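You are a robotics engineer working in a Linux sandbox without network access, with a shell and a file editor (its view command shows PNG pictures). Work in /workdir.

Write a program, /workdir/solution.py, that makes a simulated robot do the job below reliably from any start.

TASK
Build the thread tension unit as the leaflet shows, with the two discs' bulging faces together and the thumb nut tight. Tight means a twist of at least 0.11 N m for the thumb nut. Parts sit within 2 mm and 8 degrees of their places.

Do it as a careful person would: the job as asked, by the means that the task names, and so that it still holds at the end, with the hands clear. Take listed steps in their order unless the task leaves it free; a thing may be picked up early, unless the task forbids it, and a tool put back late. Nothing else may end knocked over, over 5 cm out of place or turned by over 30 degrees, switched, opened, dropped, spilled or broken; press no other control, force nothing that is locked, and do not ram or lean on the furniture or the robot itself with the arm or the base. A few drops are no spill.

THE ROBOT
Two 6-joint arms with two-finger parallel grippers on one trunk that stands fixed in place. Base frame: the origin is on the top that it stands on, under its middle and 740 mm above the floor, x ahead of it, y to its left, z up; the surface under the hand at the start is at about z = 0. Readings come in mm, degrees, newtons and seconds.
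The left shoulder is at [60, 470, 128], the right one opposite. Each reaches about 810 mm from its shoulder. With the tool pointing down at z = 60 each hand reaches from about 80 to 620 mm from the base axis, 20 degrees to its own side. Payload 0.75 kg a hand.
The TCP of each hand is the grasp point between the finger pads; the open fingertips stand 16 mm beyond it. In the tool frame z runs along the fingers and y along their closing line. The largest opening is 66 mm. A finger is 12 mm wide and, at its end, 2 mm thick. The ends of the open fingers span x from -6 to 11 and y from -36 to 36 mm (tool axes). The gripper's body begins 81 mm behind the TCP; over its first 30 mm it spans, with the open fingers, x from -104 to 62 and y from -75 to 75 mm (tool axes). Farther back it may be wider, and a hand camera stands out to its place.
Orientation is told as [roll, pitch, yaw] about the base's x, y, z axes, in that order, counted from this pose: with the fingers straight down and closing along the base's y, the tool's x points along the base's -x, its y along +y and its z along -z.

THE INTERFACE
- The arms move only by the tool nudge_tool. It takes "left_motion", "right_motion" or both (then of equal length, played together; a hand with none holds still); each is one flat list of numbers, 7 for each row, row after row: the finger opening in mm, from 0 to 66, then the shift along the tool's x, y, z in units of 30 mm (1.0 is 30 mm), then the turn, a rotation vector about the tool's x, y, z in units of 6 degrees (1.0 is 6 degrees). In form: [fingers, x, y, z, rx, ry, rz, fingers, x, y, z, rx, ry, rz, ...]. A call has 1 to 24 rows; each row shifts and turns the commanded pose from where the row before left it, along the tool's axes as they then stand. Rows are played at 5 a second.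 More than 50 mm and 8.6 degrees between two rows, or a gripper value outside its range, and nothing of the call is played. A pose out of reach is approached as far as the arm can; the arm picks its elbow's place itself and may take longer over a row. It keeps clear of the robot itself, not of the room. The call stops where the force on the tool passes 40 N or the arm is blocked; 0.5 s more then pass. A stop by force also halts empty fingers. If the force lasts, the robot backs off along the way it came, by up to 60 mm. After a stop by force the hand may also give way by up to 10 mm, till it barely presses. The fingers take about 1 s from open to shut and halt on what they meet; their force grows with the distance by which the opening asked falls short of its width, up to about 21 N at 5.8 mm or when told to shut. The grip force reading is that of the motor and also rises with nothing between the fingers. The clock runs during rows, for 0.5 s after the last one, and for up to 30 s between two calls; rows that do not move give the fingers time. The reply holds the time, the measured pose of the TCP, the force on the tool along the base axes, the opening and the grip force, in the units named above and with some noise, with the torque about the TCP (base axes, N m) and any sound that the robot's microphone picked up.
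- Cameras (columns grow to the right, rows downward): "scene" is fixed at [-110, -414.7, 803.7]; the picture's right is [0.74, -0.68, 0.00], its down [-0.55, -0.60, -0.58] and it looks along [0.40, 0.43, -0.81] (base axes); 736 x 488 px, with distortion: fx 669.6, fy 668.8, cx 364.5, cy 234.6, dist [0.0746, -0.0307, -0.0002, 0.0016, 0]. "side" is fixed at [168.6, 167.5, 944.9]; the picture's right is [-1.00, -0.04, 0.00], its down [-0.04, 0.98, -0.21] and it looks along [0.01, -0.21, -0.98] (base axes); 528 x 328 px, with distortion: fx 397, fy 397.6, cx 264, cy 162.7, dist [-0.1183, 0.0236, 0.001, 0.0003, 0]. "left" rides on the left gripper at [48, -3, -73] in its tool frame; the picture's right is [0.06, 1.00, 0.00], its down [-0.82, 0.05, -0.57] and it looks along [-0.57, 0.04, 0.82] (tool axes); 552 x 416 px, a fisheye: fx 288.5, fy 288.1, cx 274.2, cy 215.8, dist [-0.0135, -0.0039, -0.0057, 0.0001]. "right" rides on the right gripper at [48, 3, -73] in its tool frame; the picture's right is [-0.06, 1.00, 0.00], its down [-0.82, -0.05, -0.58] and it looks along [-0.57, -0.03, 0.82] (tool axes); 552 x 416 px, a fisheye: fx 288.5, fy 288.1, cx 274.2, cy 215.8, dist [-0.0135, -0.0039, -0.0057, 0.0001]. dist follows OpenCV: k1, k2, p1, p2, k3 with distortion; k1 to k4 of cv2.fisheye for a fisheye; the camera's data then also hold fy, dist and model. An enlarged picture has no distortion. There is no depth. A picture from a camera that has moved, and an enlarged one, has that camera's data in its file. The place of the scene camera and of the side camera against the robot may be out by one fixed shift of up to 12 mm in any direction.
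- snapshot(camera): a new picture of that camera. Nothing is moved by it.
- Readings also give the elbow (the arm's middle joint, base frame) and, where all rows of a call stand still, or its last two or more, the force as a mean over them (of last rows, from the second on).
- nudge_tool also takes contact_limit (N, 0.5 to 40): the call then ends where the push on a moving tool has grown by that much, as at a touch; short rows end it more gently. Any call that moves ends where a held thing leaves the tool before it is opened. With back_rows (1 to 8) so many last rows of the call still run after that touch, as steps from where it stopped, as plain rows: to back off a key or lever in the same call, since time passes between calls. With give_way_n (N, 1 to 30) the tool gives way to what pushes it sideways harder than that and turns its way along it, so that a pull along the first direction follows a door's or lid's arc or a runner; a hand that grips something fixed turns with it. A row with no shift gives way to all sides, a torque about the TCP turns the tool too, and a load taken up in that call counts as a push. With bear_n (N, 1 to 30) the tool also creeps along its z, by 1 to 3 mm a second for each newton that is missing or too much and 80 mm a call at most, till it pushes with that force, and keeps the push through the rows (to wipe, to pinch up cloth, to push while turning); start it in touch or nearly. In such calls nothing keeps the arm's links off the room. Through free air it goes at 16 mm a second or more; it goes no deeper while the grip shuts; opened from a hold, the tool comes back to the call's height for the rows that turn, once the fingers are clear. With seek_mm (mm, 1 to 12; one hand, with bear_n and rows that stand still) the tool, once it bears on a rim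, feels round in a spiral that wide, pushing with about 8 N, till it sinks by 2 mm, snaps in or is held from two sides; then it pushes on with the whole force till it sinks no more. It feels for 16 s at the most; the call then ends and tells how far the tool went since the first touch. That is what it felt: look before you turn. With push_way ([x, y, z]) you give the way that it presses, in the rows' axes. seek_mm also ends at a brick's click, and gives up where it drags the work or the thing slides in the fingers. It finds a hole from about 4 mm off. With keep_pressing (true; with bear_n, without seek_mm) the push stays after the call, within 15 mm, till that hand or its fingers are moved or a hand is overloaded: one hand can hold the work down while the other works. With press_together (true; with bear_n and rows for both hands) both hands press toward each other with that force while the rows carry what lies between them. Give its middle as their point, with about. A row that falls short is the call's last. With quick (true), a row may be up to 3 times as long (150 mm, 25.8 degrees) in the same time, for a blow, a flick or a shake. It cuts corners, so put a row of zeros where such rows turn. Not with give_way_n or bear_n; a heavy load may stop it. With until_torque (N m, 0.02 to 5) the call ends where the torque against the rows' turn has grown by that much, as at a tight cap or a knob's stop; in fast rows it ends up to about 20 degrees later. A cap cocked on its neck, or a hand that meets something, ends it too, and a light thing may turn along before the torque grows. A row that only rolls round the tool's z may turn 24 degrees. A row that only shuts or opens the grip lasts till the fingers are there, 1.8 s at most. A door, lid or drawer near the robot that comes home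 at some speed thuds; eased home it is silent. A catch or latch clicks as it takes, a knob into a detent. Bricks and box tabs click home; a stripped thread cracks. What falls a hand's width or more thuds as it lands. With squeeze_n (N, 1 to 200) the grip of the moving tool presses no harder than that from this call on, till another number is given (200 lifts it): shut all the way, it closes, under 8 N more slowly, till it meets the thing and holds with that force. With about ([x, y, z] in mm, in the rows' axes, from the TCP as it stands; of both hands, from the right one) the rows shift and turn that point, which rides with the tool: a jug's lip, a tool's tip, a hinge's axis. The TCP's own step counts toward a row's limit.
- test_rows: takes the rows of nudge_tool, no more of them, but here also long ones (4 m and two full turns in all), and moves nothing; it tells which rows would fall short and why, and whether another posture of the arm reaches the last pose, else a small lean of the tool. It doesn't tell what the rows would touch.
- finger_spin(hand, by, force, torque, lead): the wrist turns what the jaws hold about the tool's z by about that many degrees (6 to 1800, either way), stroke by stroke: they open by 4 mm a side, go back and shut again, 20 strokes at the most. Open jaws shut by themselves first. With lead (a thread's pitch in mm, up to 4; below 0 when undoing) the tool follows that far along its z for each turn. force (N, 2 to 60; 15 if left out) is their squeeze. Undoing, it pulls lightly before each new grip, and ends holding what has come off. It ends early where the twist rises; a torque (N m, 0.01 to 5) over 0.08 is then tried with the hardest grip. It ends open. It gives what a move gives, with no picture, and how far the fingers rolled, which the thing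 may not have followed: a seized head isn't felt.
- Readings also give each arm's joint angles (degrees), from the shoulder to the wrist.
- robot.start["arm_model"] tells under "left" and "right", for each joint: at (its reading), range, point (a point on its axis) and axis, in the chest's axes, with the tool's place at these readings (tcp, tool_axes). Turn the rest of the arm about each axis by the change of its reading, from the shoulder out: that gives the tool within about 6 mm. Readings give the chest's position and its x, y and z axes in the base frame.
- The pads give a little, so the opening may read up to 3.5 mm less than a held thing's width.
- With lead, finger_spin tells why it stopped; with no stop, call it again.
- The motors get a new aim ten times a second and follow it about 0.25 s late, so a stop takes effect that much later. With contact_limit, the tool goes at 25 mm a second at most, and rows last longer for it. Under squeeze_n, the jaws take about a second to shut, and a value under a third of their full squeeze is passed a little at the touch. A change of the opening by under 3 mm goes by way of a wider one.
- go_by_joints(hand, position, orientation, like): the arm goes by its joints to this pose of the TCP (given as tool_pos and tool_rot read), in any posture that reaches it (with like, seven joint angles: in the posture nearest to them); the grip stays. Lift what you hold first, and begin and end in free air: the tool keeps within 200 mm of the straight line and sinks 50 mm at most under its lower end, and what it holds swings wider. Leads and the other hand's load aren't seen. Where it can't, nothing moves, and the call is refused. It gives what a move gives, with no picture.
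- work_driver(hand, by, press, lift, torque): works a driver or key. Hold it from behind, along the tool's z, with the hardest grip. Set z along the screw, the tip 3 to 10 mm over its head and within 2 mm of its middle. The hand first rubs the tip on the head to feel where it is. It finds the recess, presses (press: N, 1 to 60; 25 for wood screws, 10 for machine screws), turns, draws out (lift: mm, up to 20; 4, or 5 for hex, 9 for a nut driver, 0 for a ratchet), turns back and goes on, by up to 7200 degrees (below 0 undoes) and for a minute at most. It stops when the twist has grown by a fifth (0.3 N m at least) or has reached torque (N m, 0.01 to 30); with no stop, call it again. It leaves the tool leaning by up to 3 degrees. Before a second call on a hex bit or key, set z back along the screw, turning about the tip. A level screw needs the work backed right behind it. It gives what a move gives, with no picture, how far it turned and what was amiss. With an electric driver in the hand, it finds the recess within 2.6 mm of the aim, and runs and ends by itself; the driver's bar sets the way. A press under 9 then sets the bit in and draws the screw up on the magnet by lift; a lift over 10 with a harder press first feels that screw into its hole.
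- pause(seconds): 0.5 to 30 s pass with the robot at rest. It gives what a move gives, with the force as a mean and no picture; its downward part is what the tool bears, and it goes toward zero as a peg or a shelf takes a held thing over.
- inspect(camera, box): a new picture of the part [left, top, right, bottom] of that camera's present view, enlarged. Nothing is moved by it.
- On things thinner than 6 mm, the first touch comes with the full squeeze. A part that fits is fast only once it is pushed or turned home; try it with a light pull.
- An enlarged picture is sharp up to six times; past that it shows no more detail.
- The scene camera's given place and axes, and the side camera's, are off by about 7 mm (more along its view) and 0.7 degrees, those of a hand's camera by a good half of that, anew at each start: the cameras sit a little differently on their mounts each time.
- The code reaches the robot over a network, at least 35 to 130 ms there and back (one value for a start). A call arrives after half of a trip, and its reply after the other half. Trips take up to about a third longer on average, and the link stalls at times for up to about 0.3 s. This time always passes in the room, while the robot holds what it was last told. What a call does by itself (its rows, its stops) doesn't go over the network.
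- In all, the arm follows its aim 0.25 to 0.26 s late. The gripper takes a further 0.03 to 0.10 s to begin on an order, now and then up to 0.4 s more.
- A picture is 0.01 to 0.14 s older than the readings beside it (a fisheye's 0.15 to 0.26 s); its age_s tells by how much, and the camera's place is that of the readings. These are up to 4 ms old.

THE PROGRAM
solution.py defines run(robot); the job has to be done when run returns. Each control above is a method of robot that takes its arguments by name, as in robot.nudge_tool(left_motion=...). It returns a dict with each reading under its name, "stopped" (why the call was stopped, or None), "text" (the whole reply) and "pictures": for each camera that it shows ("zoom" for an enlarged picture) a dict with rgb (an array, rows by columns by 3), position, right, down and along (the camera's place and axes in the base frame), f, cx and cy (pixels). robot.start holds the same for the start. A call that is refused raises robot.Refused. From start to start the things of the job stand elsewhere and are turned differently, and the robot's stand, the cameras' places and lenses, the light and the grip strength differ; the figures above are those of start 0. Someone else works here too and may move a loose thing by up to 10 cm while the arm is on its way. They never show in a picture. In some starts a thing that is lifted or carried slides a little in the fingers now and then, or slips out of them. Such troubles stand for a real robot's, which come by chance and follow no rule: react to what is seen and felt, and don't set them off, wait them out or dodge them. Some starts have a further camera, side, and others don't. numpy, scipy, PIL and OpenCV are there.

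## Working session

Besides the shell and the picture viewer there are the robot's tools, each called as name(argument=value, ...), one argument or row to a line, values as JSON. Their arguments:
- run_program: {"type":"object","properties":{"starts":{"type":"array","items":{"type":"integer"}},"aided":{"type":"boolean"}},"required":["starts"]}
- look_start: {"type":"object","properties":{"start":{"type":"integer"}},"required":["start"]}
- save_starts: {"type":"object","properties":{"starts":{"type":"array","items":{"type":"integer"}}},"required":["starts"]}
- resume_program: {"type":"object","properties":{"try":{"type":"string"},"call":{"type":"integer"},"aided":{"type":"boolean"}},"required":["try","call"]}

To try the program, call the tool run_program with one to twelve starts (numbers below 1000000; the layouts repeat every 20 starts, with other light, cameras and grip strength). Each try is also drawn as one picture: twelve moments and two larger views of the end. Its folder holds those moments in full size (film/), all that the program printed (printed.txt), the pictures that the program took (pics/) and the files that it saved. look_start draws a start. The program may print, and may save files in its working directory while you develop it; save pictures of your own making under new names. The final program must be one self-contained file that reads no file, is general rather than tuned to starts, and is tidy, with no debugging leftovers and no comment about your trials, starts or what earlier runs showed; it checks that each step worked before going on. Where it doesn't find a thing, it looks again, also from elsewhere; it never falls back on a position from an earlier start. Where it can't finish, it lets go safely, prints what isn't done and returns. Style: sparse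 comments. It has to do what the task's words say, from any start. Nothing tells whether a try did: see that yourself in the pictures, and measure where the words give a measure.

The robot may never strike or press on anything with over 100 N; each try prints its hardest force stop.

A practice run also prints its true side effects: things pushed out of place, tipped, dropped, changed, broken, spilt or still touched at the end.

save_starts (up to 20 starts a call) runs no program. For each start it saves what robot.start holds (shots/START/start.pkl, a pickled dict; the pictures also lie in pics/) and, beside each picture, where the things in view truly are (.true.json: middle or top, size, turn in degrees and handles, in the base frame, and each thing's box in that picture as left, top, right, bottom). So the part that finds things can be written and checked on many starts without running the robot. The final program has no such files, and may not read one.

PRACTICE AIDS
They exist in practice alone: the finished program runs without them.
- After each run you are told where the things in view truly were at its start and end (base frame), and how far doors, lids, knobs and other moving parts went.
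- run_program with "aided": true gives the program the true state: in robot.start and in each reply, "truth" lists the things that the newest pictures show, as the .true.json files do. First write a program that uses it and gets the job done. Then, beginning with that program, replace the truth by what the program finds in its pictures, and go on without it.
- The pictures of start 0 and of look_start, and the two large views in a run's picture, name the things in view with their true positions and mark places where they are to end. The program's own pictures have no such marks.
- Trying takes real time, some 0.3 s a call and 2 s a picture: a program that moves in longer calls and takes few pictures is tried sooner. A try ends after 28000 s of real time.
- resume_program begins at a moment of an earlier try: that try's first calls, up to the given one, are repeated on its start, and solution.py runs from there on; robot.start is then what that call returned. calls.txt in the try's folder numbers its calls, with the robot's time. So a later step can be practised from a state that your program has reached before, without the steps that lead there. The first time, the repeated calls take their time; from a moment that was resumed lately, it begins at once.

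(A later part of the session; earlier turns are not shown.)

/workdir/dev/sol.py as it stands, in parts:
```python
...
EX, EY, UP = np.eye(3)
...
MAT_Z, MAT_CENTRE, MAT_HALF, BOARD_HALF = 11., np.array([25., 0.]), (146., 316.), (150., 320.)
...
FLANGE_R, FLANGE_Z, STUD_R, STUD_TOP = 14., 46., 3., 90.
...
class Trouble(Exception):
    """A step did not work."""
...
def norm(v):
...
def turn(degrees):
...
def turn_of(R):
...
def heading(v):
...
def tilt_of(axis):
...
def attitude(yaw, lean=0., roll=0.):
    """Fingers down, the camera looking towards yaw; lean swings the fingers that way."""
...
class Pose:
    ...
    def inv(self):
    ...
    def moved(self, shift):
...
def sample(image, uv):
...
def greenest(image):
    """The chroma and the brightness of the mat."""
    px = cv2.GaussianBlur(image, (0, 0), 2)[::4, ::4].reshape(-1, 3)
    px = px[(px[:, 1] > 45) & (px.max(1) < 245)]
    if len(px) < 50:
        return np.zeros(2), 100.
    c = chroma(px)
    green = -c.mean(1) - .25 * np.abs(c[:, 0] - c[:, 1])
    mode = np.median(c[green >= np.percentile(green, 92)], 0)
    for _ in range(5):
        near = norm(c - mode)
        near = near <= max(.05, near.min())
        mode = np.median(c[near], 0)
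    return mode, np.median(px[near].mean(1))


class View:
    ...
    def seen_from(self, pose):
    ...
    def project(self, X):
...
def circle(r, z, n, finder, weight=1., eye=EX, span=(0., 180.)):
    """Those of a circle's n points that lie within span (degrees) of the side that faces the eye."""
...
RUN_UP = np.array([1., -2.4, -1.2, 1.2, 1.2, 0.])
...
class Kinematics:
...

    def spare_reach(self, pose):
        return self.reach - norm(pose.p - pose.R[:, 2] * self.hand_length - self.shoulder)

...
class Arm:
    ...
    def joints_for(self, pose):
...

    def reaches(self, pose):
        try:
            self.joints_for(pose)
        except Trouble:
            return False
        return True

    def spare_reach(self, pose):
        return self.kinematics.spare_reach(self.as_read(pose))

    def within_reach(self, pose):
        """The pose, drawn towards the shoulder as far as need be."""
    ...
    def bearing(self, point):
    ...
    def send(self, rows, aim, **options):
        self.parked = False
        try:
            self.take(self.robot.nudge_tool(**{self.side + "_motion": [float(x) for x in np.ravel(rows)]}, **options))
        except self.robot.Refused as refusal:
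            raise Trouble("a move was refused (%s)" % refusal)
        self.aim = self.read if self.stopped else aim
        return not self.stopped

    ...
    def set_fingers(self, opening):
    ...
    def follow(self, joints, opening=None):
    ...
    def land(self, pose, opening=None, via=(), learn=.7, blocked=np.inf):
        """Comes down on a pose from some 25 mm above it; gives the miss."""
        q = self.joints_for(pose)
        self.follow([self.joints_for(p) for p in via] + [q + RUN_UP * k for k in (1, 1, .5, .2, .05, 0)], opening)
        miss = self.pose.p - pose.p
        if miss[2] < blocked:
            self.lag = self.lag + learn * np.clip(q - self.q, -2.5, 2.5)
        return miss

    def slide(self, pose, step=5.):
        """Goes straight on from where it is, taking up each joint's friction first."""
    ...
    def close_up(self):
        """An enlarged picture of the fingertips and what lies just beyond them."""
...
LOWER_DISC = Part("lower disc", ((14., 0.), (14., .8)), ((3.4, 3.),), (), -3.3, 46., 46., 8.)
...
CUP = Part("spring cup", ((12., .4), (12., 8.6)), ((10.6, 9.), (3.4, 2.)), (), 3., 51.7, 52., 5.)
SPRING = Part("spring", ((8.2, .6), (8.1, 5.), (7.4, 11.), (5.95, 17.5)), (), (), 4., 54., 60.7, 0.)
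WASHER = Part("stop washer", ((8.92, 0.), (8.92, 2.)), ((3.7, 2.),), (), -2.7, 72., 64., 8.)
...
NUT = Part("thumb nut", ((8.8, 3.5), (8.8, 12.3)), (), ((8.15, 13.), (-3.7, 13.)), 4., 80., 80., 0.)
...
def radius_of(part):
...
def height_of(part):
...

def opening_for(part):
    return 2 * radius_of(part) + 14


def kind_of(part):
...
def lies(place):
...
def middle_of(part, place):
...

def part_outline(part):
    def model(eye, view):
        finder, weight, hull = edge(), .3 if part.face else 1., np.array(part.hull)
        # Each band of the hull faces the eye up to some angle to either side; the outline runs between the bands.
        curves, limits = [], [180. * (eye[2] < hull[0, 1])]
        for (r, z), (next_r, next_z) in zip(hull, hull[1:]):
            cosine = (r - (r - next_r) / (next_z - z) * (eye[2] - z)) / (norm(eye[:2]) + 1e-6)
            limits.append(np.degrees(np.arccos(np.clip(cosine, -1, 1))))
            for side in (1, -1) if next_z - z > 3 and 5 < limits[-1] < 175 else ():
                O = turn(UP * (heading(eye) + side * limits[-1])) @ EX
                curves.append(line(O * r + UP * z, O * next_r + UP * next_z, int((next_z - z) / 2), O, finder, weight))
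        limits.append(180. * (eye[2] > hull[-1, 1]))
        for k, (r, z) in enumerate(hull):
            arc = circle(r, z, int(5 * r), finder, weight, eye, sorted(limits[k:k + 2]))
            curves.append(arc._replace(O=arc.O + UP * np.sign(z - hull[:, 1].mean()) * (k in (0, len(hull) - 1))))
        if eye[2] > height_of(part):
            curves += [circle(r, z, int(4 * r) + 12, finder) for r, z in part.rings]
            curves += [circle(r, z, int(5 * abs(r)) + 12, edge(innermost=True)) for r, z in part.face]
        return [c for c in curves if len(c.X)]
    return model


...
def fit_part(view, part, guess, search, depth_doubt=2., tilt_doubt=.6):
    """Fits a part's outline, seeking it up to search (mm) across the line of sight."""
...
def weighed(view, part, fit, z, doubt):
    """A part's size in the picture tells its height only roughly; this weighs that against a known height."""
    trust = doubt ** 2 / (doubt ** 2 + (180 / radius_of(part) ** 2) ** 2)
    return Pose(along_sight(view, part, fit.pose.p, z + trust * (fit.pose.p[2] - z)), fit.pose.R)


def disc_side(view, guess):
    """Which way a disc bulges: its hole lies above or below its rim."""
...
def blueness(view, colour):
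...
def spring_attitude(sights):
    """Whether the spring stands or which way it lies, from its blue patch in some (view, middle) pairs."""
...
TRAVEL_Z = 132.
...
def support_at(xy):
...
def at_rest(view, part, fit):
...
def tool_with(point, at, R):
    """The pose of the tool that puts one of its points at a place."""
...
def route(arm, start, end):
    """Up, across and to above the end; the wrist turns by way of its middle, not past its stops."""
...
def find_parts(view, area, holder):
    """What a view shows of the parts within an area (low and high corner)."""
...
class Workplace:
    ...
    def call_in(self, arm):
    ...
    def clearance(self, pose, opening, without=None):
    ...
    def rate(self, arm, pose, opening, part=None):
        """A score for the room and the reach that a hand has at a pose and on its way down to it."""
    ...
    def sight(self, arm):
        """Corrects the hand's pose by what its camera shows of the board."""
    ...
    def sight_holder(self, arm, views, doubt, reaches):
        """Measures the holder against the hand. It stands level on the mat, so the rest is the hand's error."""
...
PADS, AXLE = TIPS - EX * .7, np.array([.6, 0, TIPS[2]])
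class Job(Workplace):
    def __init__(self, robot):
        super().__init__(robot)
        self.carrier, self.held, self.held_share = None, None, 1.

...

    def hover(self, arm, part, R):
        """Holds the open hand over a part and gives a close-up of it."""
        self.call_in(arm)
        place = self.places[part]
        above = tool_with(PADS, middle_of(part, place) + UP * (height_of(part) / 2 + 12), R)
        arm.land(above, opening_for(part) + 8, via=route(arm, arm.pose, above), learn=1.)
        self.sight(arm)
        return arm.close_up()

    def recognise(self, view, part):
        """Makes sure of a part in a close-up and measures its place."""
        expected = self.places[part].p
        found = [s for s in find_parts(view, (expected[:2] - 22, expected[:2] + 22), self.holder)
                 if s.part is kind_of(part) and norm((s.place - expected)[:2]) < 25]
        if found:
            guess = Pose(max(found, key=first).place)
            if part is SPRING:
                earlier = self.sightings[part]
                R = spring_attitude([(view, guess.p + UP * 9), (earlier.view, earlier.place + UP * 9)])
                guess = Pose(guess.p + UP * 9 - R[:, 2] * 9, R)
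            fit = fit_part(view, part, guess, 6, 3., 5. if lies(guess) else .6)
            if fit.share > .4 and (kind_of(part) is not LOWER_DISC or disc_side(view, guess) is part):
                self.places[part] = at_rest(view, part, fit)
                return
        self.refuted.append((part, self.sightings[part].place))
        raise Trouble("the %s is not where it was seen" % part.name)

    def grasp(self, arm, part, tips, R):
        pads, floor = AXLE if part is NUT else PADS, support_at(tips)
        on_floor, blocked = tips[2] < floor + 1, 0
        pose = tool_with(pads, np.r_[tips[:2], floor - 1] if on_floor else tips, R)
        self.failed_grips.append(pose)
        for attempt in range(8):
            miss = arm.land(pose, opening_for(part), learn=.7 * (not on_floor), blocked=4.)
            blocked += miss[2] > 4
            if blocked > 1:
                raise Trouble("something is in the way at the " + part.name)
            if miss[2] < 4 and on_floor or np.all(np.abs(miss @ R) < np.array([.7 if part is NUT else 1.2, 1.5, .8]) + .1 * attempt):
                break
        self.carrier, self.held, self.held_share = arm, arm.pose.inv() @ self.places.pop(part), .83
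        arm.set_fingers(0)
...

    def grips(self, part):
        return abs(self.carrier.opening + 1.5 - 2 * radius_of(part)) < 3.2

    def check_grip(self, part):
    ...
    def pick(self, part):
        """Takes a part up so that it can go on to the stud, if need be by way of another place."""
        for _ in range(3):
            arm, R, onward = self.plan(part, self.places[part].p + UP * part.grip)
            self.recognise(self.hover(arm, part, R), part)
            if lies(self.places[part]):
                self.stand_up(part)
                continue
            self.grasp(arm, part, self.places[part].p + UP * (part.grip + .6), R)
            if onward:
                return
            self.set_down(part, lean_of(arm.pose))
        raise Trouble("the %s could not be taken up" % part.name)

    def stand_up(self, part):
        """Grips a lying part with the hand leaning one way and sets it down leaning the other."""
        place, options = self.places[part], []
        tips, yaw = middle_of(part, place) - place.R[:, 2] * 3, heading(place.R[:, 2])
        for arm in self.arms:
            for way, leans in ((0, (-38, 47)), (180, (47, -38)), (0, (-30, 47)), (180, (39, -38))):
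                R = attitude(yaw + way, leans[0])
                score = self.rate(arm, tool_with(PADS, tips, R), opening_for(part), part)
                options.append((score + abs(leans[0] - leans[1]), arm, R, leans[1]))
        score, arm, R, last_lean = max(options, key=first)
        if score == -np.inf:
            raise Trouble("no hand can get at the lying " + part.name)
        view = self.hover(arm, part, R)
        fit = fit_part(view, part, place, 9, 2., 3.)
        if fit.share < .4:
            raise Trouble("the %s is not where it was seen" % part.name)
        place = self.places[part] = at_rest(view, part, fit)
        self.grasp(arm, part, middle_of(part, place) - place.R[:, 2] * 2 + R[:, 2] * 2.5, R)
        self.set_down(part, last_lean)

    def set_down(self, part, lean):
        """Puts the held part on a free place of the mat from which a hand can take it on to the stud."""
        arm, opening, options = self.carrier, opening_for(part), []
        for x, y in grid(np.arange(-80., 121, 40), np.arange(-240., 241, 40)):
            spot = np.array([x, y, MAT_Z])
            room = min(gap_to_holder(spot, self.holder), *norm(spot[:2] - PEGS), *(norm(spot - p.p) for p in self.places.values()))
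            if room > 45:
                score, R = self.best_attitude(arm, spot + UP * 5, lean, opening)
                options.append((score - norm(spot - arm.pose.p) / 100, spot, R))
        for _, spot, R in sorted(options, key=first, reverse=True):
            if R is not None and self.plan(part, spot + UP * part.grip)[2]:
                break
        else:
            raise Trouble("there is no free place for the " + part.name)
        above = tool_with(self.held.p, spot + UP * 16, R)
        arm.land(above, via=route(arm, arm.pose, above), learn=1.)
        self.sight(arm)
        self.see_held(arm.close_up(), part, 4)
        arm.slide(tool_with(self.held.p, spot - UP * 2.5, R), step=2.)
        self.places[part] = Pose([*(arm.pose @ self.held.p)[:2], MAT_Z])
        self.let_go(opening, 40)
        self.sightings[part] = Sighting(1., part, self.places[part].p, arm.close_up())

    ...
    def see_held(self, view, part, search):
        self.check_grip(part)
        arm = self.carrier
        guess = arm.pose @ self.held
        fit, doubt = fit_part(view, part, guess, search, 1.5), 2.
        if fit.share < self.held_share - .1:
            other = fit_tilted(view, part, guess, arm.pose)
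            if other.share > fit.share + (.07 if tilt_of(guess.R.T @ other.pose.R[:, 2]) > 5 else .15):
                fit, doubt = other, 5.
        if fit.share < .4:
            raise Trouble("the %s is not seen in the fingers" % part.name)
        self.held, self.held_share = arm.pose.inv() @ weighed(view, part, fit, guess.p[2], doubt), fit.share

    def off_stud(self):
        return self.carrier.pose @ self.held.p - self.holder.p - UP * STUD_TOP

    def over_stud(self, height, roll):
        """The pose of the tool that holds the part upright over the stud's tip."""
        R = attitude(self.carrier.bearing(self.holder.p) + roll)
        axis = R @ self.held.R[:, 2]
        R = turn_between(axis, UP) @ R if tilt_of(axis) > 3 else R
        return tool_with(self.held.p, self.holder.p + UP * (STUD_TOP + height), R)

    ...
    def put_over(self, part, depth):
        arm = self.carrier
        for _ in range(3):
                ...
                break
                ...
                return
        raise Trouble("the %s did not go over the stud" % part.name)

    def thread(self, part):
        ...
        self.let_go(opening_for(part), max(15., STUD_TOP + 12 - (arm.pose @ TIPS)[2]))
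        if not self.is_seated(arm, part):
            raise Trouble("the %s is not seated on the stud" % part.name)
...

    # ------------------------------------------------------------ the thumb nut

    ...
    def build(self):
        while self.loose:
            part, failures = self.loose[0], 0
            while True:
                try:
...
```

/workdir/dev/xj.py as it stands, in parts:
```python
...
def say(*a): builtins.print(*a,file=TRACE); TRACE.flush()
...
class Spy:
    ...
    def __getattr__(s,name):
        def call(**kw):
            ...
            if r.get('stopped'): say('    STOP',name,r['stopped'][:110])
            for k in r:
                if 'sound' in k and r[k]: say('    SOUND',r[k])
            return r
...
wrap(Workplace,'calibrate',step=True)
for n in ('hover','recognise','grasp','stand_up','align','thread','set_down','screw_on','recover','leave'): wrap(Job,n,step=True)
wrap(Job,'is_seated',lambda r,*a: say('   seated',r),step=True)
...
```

```bash
cd /workdir && python3 - <<'EOF'
def sub(path, old, new, count=1):
    s=open(path).read(); assert old in s, (path, old); open(path,'w').write(s.replace(old,new,count))
def between(path, a, b, new):
    s=open(path).read(); i=s.index(a); j=s.index(b,i); open(path,'w').write(s[:i]+new+s[j:])
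A='src/20_arm.py'; P='src/30_parts.py'; J='src/60_job.py'; B='src/70_build.py'
between(A,"    def reaches(self, pose):","    def spare_reach(self, pose):\n        return self.kinematics",'''    def reaches(self, pose):
        """Whether the arm reaches a pose without folding up or stretching its wrist straight."""
        try:
            q = self.joints_for(pose)
        except Trouble:
            return False
        return q[2] < 148 and q[4] > 15

''')
sub(A,'''        self.aim = self.read if self.stopped else aim
''','''        if not self.stopped and (norm(self.read.p - aim.p) > 28 or norm(turn_of(self.read.R @ aim.R.T)) > 12):
            self.stopped = "it fell short"
        self.aim = self.read if self.stopped else aim
''')
sub(A,'''        q = self.joints_for(pose)
        self.follow([self.joints_for(p) for p in via] + [q + RUN_UP''','''        q, via = self.joints_for(pose), via or [self.within_reach(self.pose.moved(UP * 15))]
        self.follow([self.joints_for(p) for p in via] + [q + RUN_UP''')
sub(P,"((8.2, .6), (8.1, 5.), (7.4, 11.), (5.95, 17.5))","((8.1, .6), (8., 5.), (7.3, 11.), (5.85, 17.4))")
sub(P,'''    trust = doubt ** 2 / (doubt ** 2 + (180 / radius_of(part) ** 2) ** 2)
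''','''    trust = doubt ** 2 / (doubt ** 2 + (6 if part is SPRING else 180 / radius_of(part) ** 2) ** 2)
''')
sub(P,'''def opening_for(part):
    return 2 * radius_of(part) + 14
''','''def opening_for(part, room=7.):
    return 2 * (radius_of(part) + room)
''')

between(B,"    def hover(self","    def grips(self",'''    def hover(self, arm, part, R):
        """Holds the open hand over a part and gives a close-up of it."""
        self.call_in(arm)
        above = tool_with(PADS, middle_of(part, self.places[part]) + UP * (height_of(part) / 2 + 12), R)
        arm.land(above, opening_for(part, 11), via=route(arm, arm.pose, above), learn=1.)
        self.sight(arm)
        return arm.close_up()

    def recognise(self, view, part):
        """Makes sure of a part in a close-up and measures its place."""
        guess, search, least = Pose(self.places[part].p), 12, .58
        found = [s for s in find_parts(view, (guess.p[:2] - 22, guess.p[:2] + 22), self.holder)
                 if s.part is kind_of(part) and norm((s.place - guess.p)[:2]) < 25]
        if found:
            guess, search, least = Pose(max(found, key=first).place), 6, .45
            if part is SPRING:
                earlier = self.sightings[part]
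                R = spring_attitude([(view, guess.p + UP * 9), (earlier.view, earlier.place + UP * 9)])
                guess = Pose(guess.p + UP * 9 - R[:, 2] * 9, R)
        fit = fit_part(view, part, guess, search, 3., 5. if lies(guess) else .6)
        if fit.share < least or (kind_of(part) is LOWER_DISC and disc_side(view, fit.pose) is not part):
            self.refuted.append((part, self.sightings[part].place))
            raise Trouble("the %s is not where it was seen" % part.name)
        self.places[part] = at_rest(view, part, fit)

    def grasp(self, arm, part, tips, R):
        """Grips a part and lifts it. Where the fingertips must go down to its support, they feel for that."""
        floor = support_at(tips) + 5 * abs(R[2, 0])
        feel = tips[2] < floor + 1
        pose = tool_with(AXLE if part is NUT else PADS, np.r_[tips[:2], floor - 4] if feel else tips, R)
        opening = opening_for(part, 11 if self.clearance(pose.moved(UP * 4 * feel), opening_for(part, 11), part) > 8 else 7)
        self.failed_grips.append(pose)
        for attempt in range(8):
            miss = arm.land(pose, opening, learn=0. if feel else .7, blocked=4.)
            if miss[2] > 4 + 6 * feel and attempt:
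                raise Trouble("something is in the way at the " + part.name)
            if miss[2] < 10 if feel else np.all(np.abs(miss @ R) < np.array([.7 if part is NUT else 1.2, 1.5, .8]) + .1 * attempt):
                break
        if feel:
            arm.slide(arm.pose)
        self.carrier, self.held, self.held_share = arm, arm.pose.inv() @ self.places.pop(part), .83
        arm.set_fingers(0)
        self.check_grip(part)
        arm.slide(arm.pose.moved(UP * 20))
        self.check_grip(part)
        self.failed_grips.pop()

''')
sub(B,'''        for _ in range(3):
            arm, R, onward''','''        for _ in range(5):
            arm, R, onward''')
between(B,"    def stand_up(self","    def set_down(self",'''    def stand_up(self, part):
        """Grips a lying part with the hand leaning one way and sets it down leaning the other.

        Where there is no room for that, the part is only laid in a better place.
        """
        place, options = self.places[part], []
        tips, yaw = middle_of(part, place), heading(place.R[:, 2])
        for arm in self.arms:
            for way, *leans in ((0, -38, 47), (180, 47, -38), (0, -30, 47), (180, 39, -38), (0, 0, 0), (180, 0, 0)):
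                R = attitude(yaw + way, leans[0])
                score = self.rate(arm, tool_with(PADS, tips + R[:, 2] * 4, R), opening_for(part), part)
                options.append((score + abs(leans[0] - leans[1]), arm, R, leans[1]))
        score, arm, R, last_lean = max(options, key=first)
        if score == -np.inf:
            raise Trouble("no hand can get at the lying " + part.name)
        view = self.hover(arm, part, R)
        fit = fit_part(view, part, place, 12, 2., 5.)
        if fit.share < .4:
            raise Trouble("the %s is not where it was seen" % part.name)
        place = self.places[part] = at_rest(view, part, fit)
        middle = middle_of(part, place) - place.R[:, 2] * 3
        self.grasp(arm, part, middle + R[:, 2] * (middle[2] - support_at(middle) - 5 * abs(R[2, 0])) / -R[2, 2], R)
        self.set_down(part, last_lean)

''')
sub(B,"arm.slide(tool_with(self.held.p, spot - UP * 2.5, R), step=2.)\n        self.places[part] = Pose([*(arm.pose @ self.held.p)[:2], MAT_Z])",
      "arm.slide(arm.pose.moved(-UP * (underside(part, arm.pose @ self.held) - MAT_Z + 4)), step=2.)\n        self.places[part] = Pose([*(arm.pose @ self.held.p)[:2], MAT_Z])")
sub(B,"above = tool_with(self.held.p, spot + UP * 16, R)","above = tool_with(self.held.p, spot + UP * 20, R)")
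sub(P,'''def part_outline(part):''','''def underside(part, place):
    return min((place @ circle(r, z, 24, None).X)[:, 2].min() for r, z in part.hull + ((3., 0.),))


def part_outline(part):''')
sub(B,'''            if other.share > fit.share + (.07 if tilt_of(guess.R.T @ other.pose.R[:, 2]) > 5 else .15):
''','''            # A small tilt may only seem to fit better, most of all with the spring's uneven outline.
            tilted = tilt_of(guess.R.T @ other.pose.R[:, 2]) > (14 if part is SPRING else 5)
            if other.share > fit.share + (.07 if tilted else .15) and (tilted or part is not SPRING or fit.share < .5):
''')
sub(B,'''        return self.carrier.pose @ self.held.p - self.holder.p - UP * STUD_TOP
''','''        return self.carrier.pose @ self.held.p - self.stud_tip()

    def stud_tip(self):
        """Where to aim. Depth is what the camera judges worst, so after a miss that is varied."""
        ahead = turn(UP * self.carrier.bearing(self.holder.p)) @ EX
        return self.holder.p + UP * STUD_TOP + ahead * (0, 1.2, -1.2)[self.misses % 3]
''')
sub(B,"self.holder.p + UP * (STUD_TOP + height), R)","self.stud_tip() + UP * height, R)")
sub(B,"self.carrier, self.held, self.held_share = None, None, 1.","self.carrier, self.held, self.held_share, self.misses = None, None, 1., 0")
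sub(B,'''        raise Trouble("the %s did not go over the stud" % part.name)''','''        self.misses += 1
        raise Trouble("the %s did not go over the stud" % part.name)''')
sub(B,"            part, failures = self.loose[0], 0\n","            part, failures, self.misses = self.loose[0], 0, 0\n")
between(B,"        if not self.is_seated(arm, part):","    # ------------------------------------------------------------ the thumb nut",'''        for roll in (70, -20, None):
            if self.is_seated(arm, part):
                return
            if roll is not None:
                arm = self.look_again(part, roll)
        raise Trouble("the %s is not seated on the stud" % part.name)

    def look_again(self, part, roll):
        """Brings an upright hand over the stud. A spring may stand on the cup's rim, so it is centred on the way."""
        def pose_for(arm, z):
            return tool_with(PADS, self.holder.p + UP * z, attitude(arm.bearing(self.holder.p) + roll))

        arm = max(self.arms, key=lambda a: a.spare_reach(pose_for(a, TRAVEL_Z)))
        self.call_in(arm)
        above = pose_for(arm, STUD_TOP + 10)
        arm.land(above, 40, via=route(arm, arm.pose, above), learn=1.)
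        self.sight(arm)
        if part is SPRING and self.sight_holder(arm, [arm.close_up()], 3., (20, 12, 6, 4, 2)):
            arm.land(pose_for(arm, part.ledge + 4))
            arm.set_fingers(2 * radius_of(part) - 2)
            arm.set_fingers(40)
            arm.slide(above, step=12.)
        return arm

    def is_seated(self, arm, part):
        view = arm.close_up()
        self.sight_holder(arm, [view], 2., (12, 6, 4, 2))
        seat = self.holder.moved(UP * part.seat)
        view = view.seen_from(seat.inv() @ arm.pose @ arm.camera)
        if part is SPRING:
            def blue(*heights):
                X = np.vstack([circle(6, z, 36, None, 1., view.pose.p, (30, 70)).X for z in heights])
                return blueness(view, sample(view.image, view.project(X)[None])).mean()
            return blue(*np.arange(11, 16, .5)) > .3 and blue(*np.arange(28, 33, .5)) < .58
        fit = fit_part(view, part, Pose(), 2.5, 1.)
        return fit.share > .58 and norm(fit.pose.p[:2]) < 3 and abs(fit.pose.p[2]) < 3.5

''')
X='dev/xj.py'
sub(X,"            for k in r:\n","            for l in r.get('text','').split('\\n'):\n                if name=='nudge_tool' and l.strip() and not l.startswith(('t:','left','right','chest','truth','stopped')) and not r.get('stopped'): say('    TEXT',l[:200])\n            for k in r:\n")
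sub(X,"'thread','set_down'","'thread','look_again','set_down'")
EOF
python3 dev/build.py dev/xj.py; python3 -m pyflakes dev/sol.py 2>&1 | head
```

```text
python3.13: No module named pyflakes
```

```bash
cd /workdir && wc -l src/*.py && ls dev runs | head -100
```

```text
  376 src/10_views.py
  201 src/20_arm.py
  148 src/30_parts.py
   77 src/40_room.py
  157 src/50_search.py
  170 src/60_job.py
  366 src/70_build.py
 1495 total
dev:
base0.py
build.py
d.py
kin0.py
mont.py
old_job.txt
plot.py
show.py
sol.py
t1.py
t10.py
t11.py
t12.py
t13.py
t14.py
t15.py
t16.py
t17.py
t2.py
t20.py
t21.py
t22.py
t3.py
t4.py
t5.py
t6.py
t7.py
t8.py
t9.py
t9b.py
u.py
v0.py
v1.py
variant.txt
x1.py
x2.py
x3.py
x4.py
x5.py
x6.py
xd.py
xh.py
xj.py
xr.py
xs.py
xt.py

runs:
002_start3
003_start3
004_start0
004_start7
005_start3
006_start3
007_start3
008_start3
009_start0
010_start0
011_start0
012_start0
013_start0
014_start0
015_start0
016_start0
017_start0
018_start1
018_start12
018_start3
018_start5
019_start0
019_start1
019_start12
019_start14
019_start2
019_start3
019_start4
019_start5
019_start6
019_start7
019_start8
019_start9
020_start0
020_start2
020_start4
020_start6
020_start7
020_start9
021_start2
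022_start20
022_start21
022_start23
022_start25
022_start27
022_start28
022_start29
022_start30
022_start31
022_start32
022_start33
```

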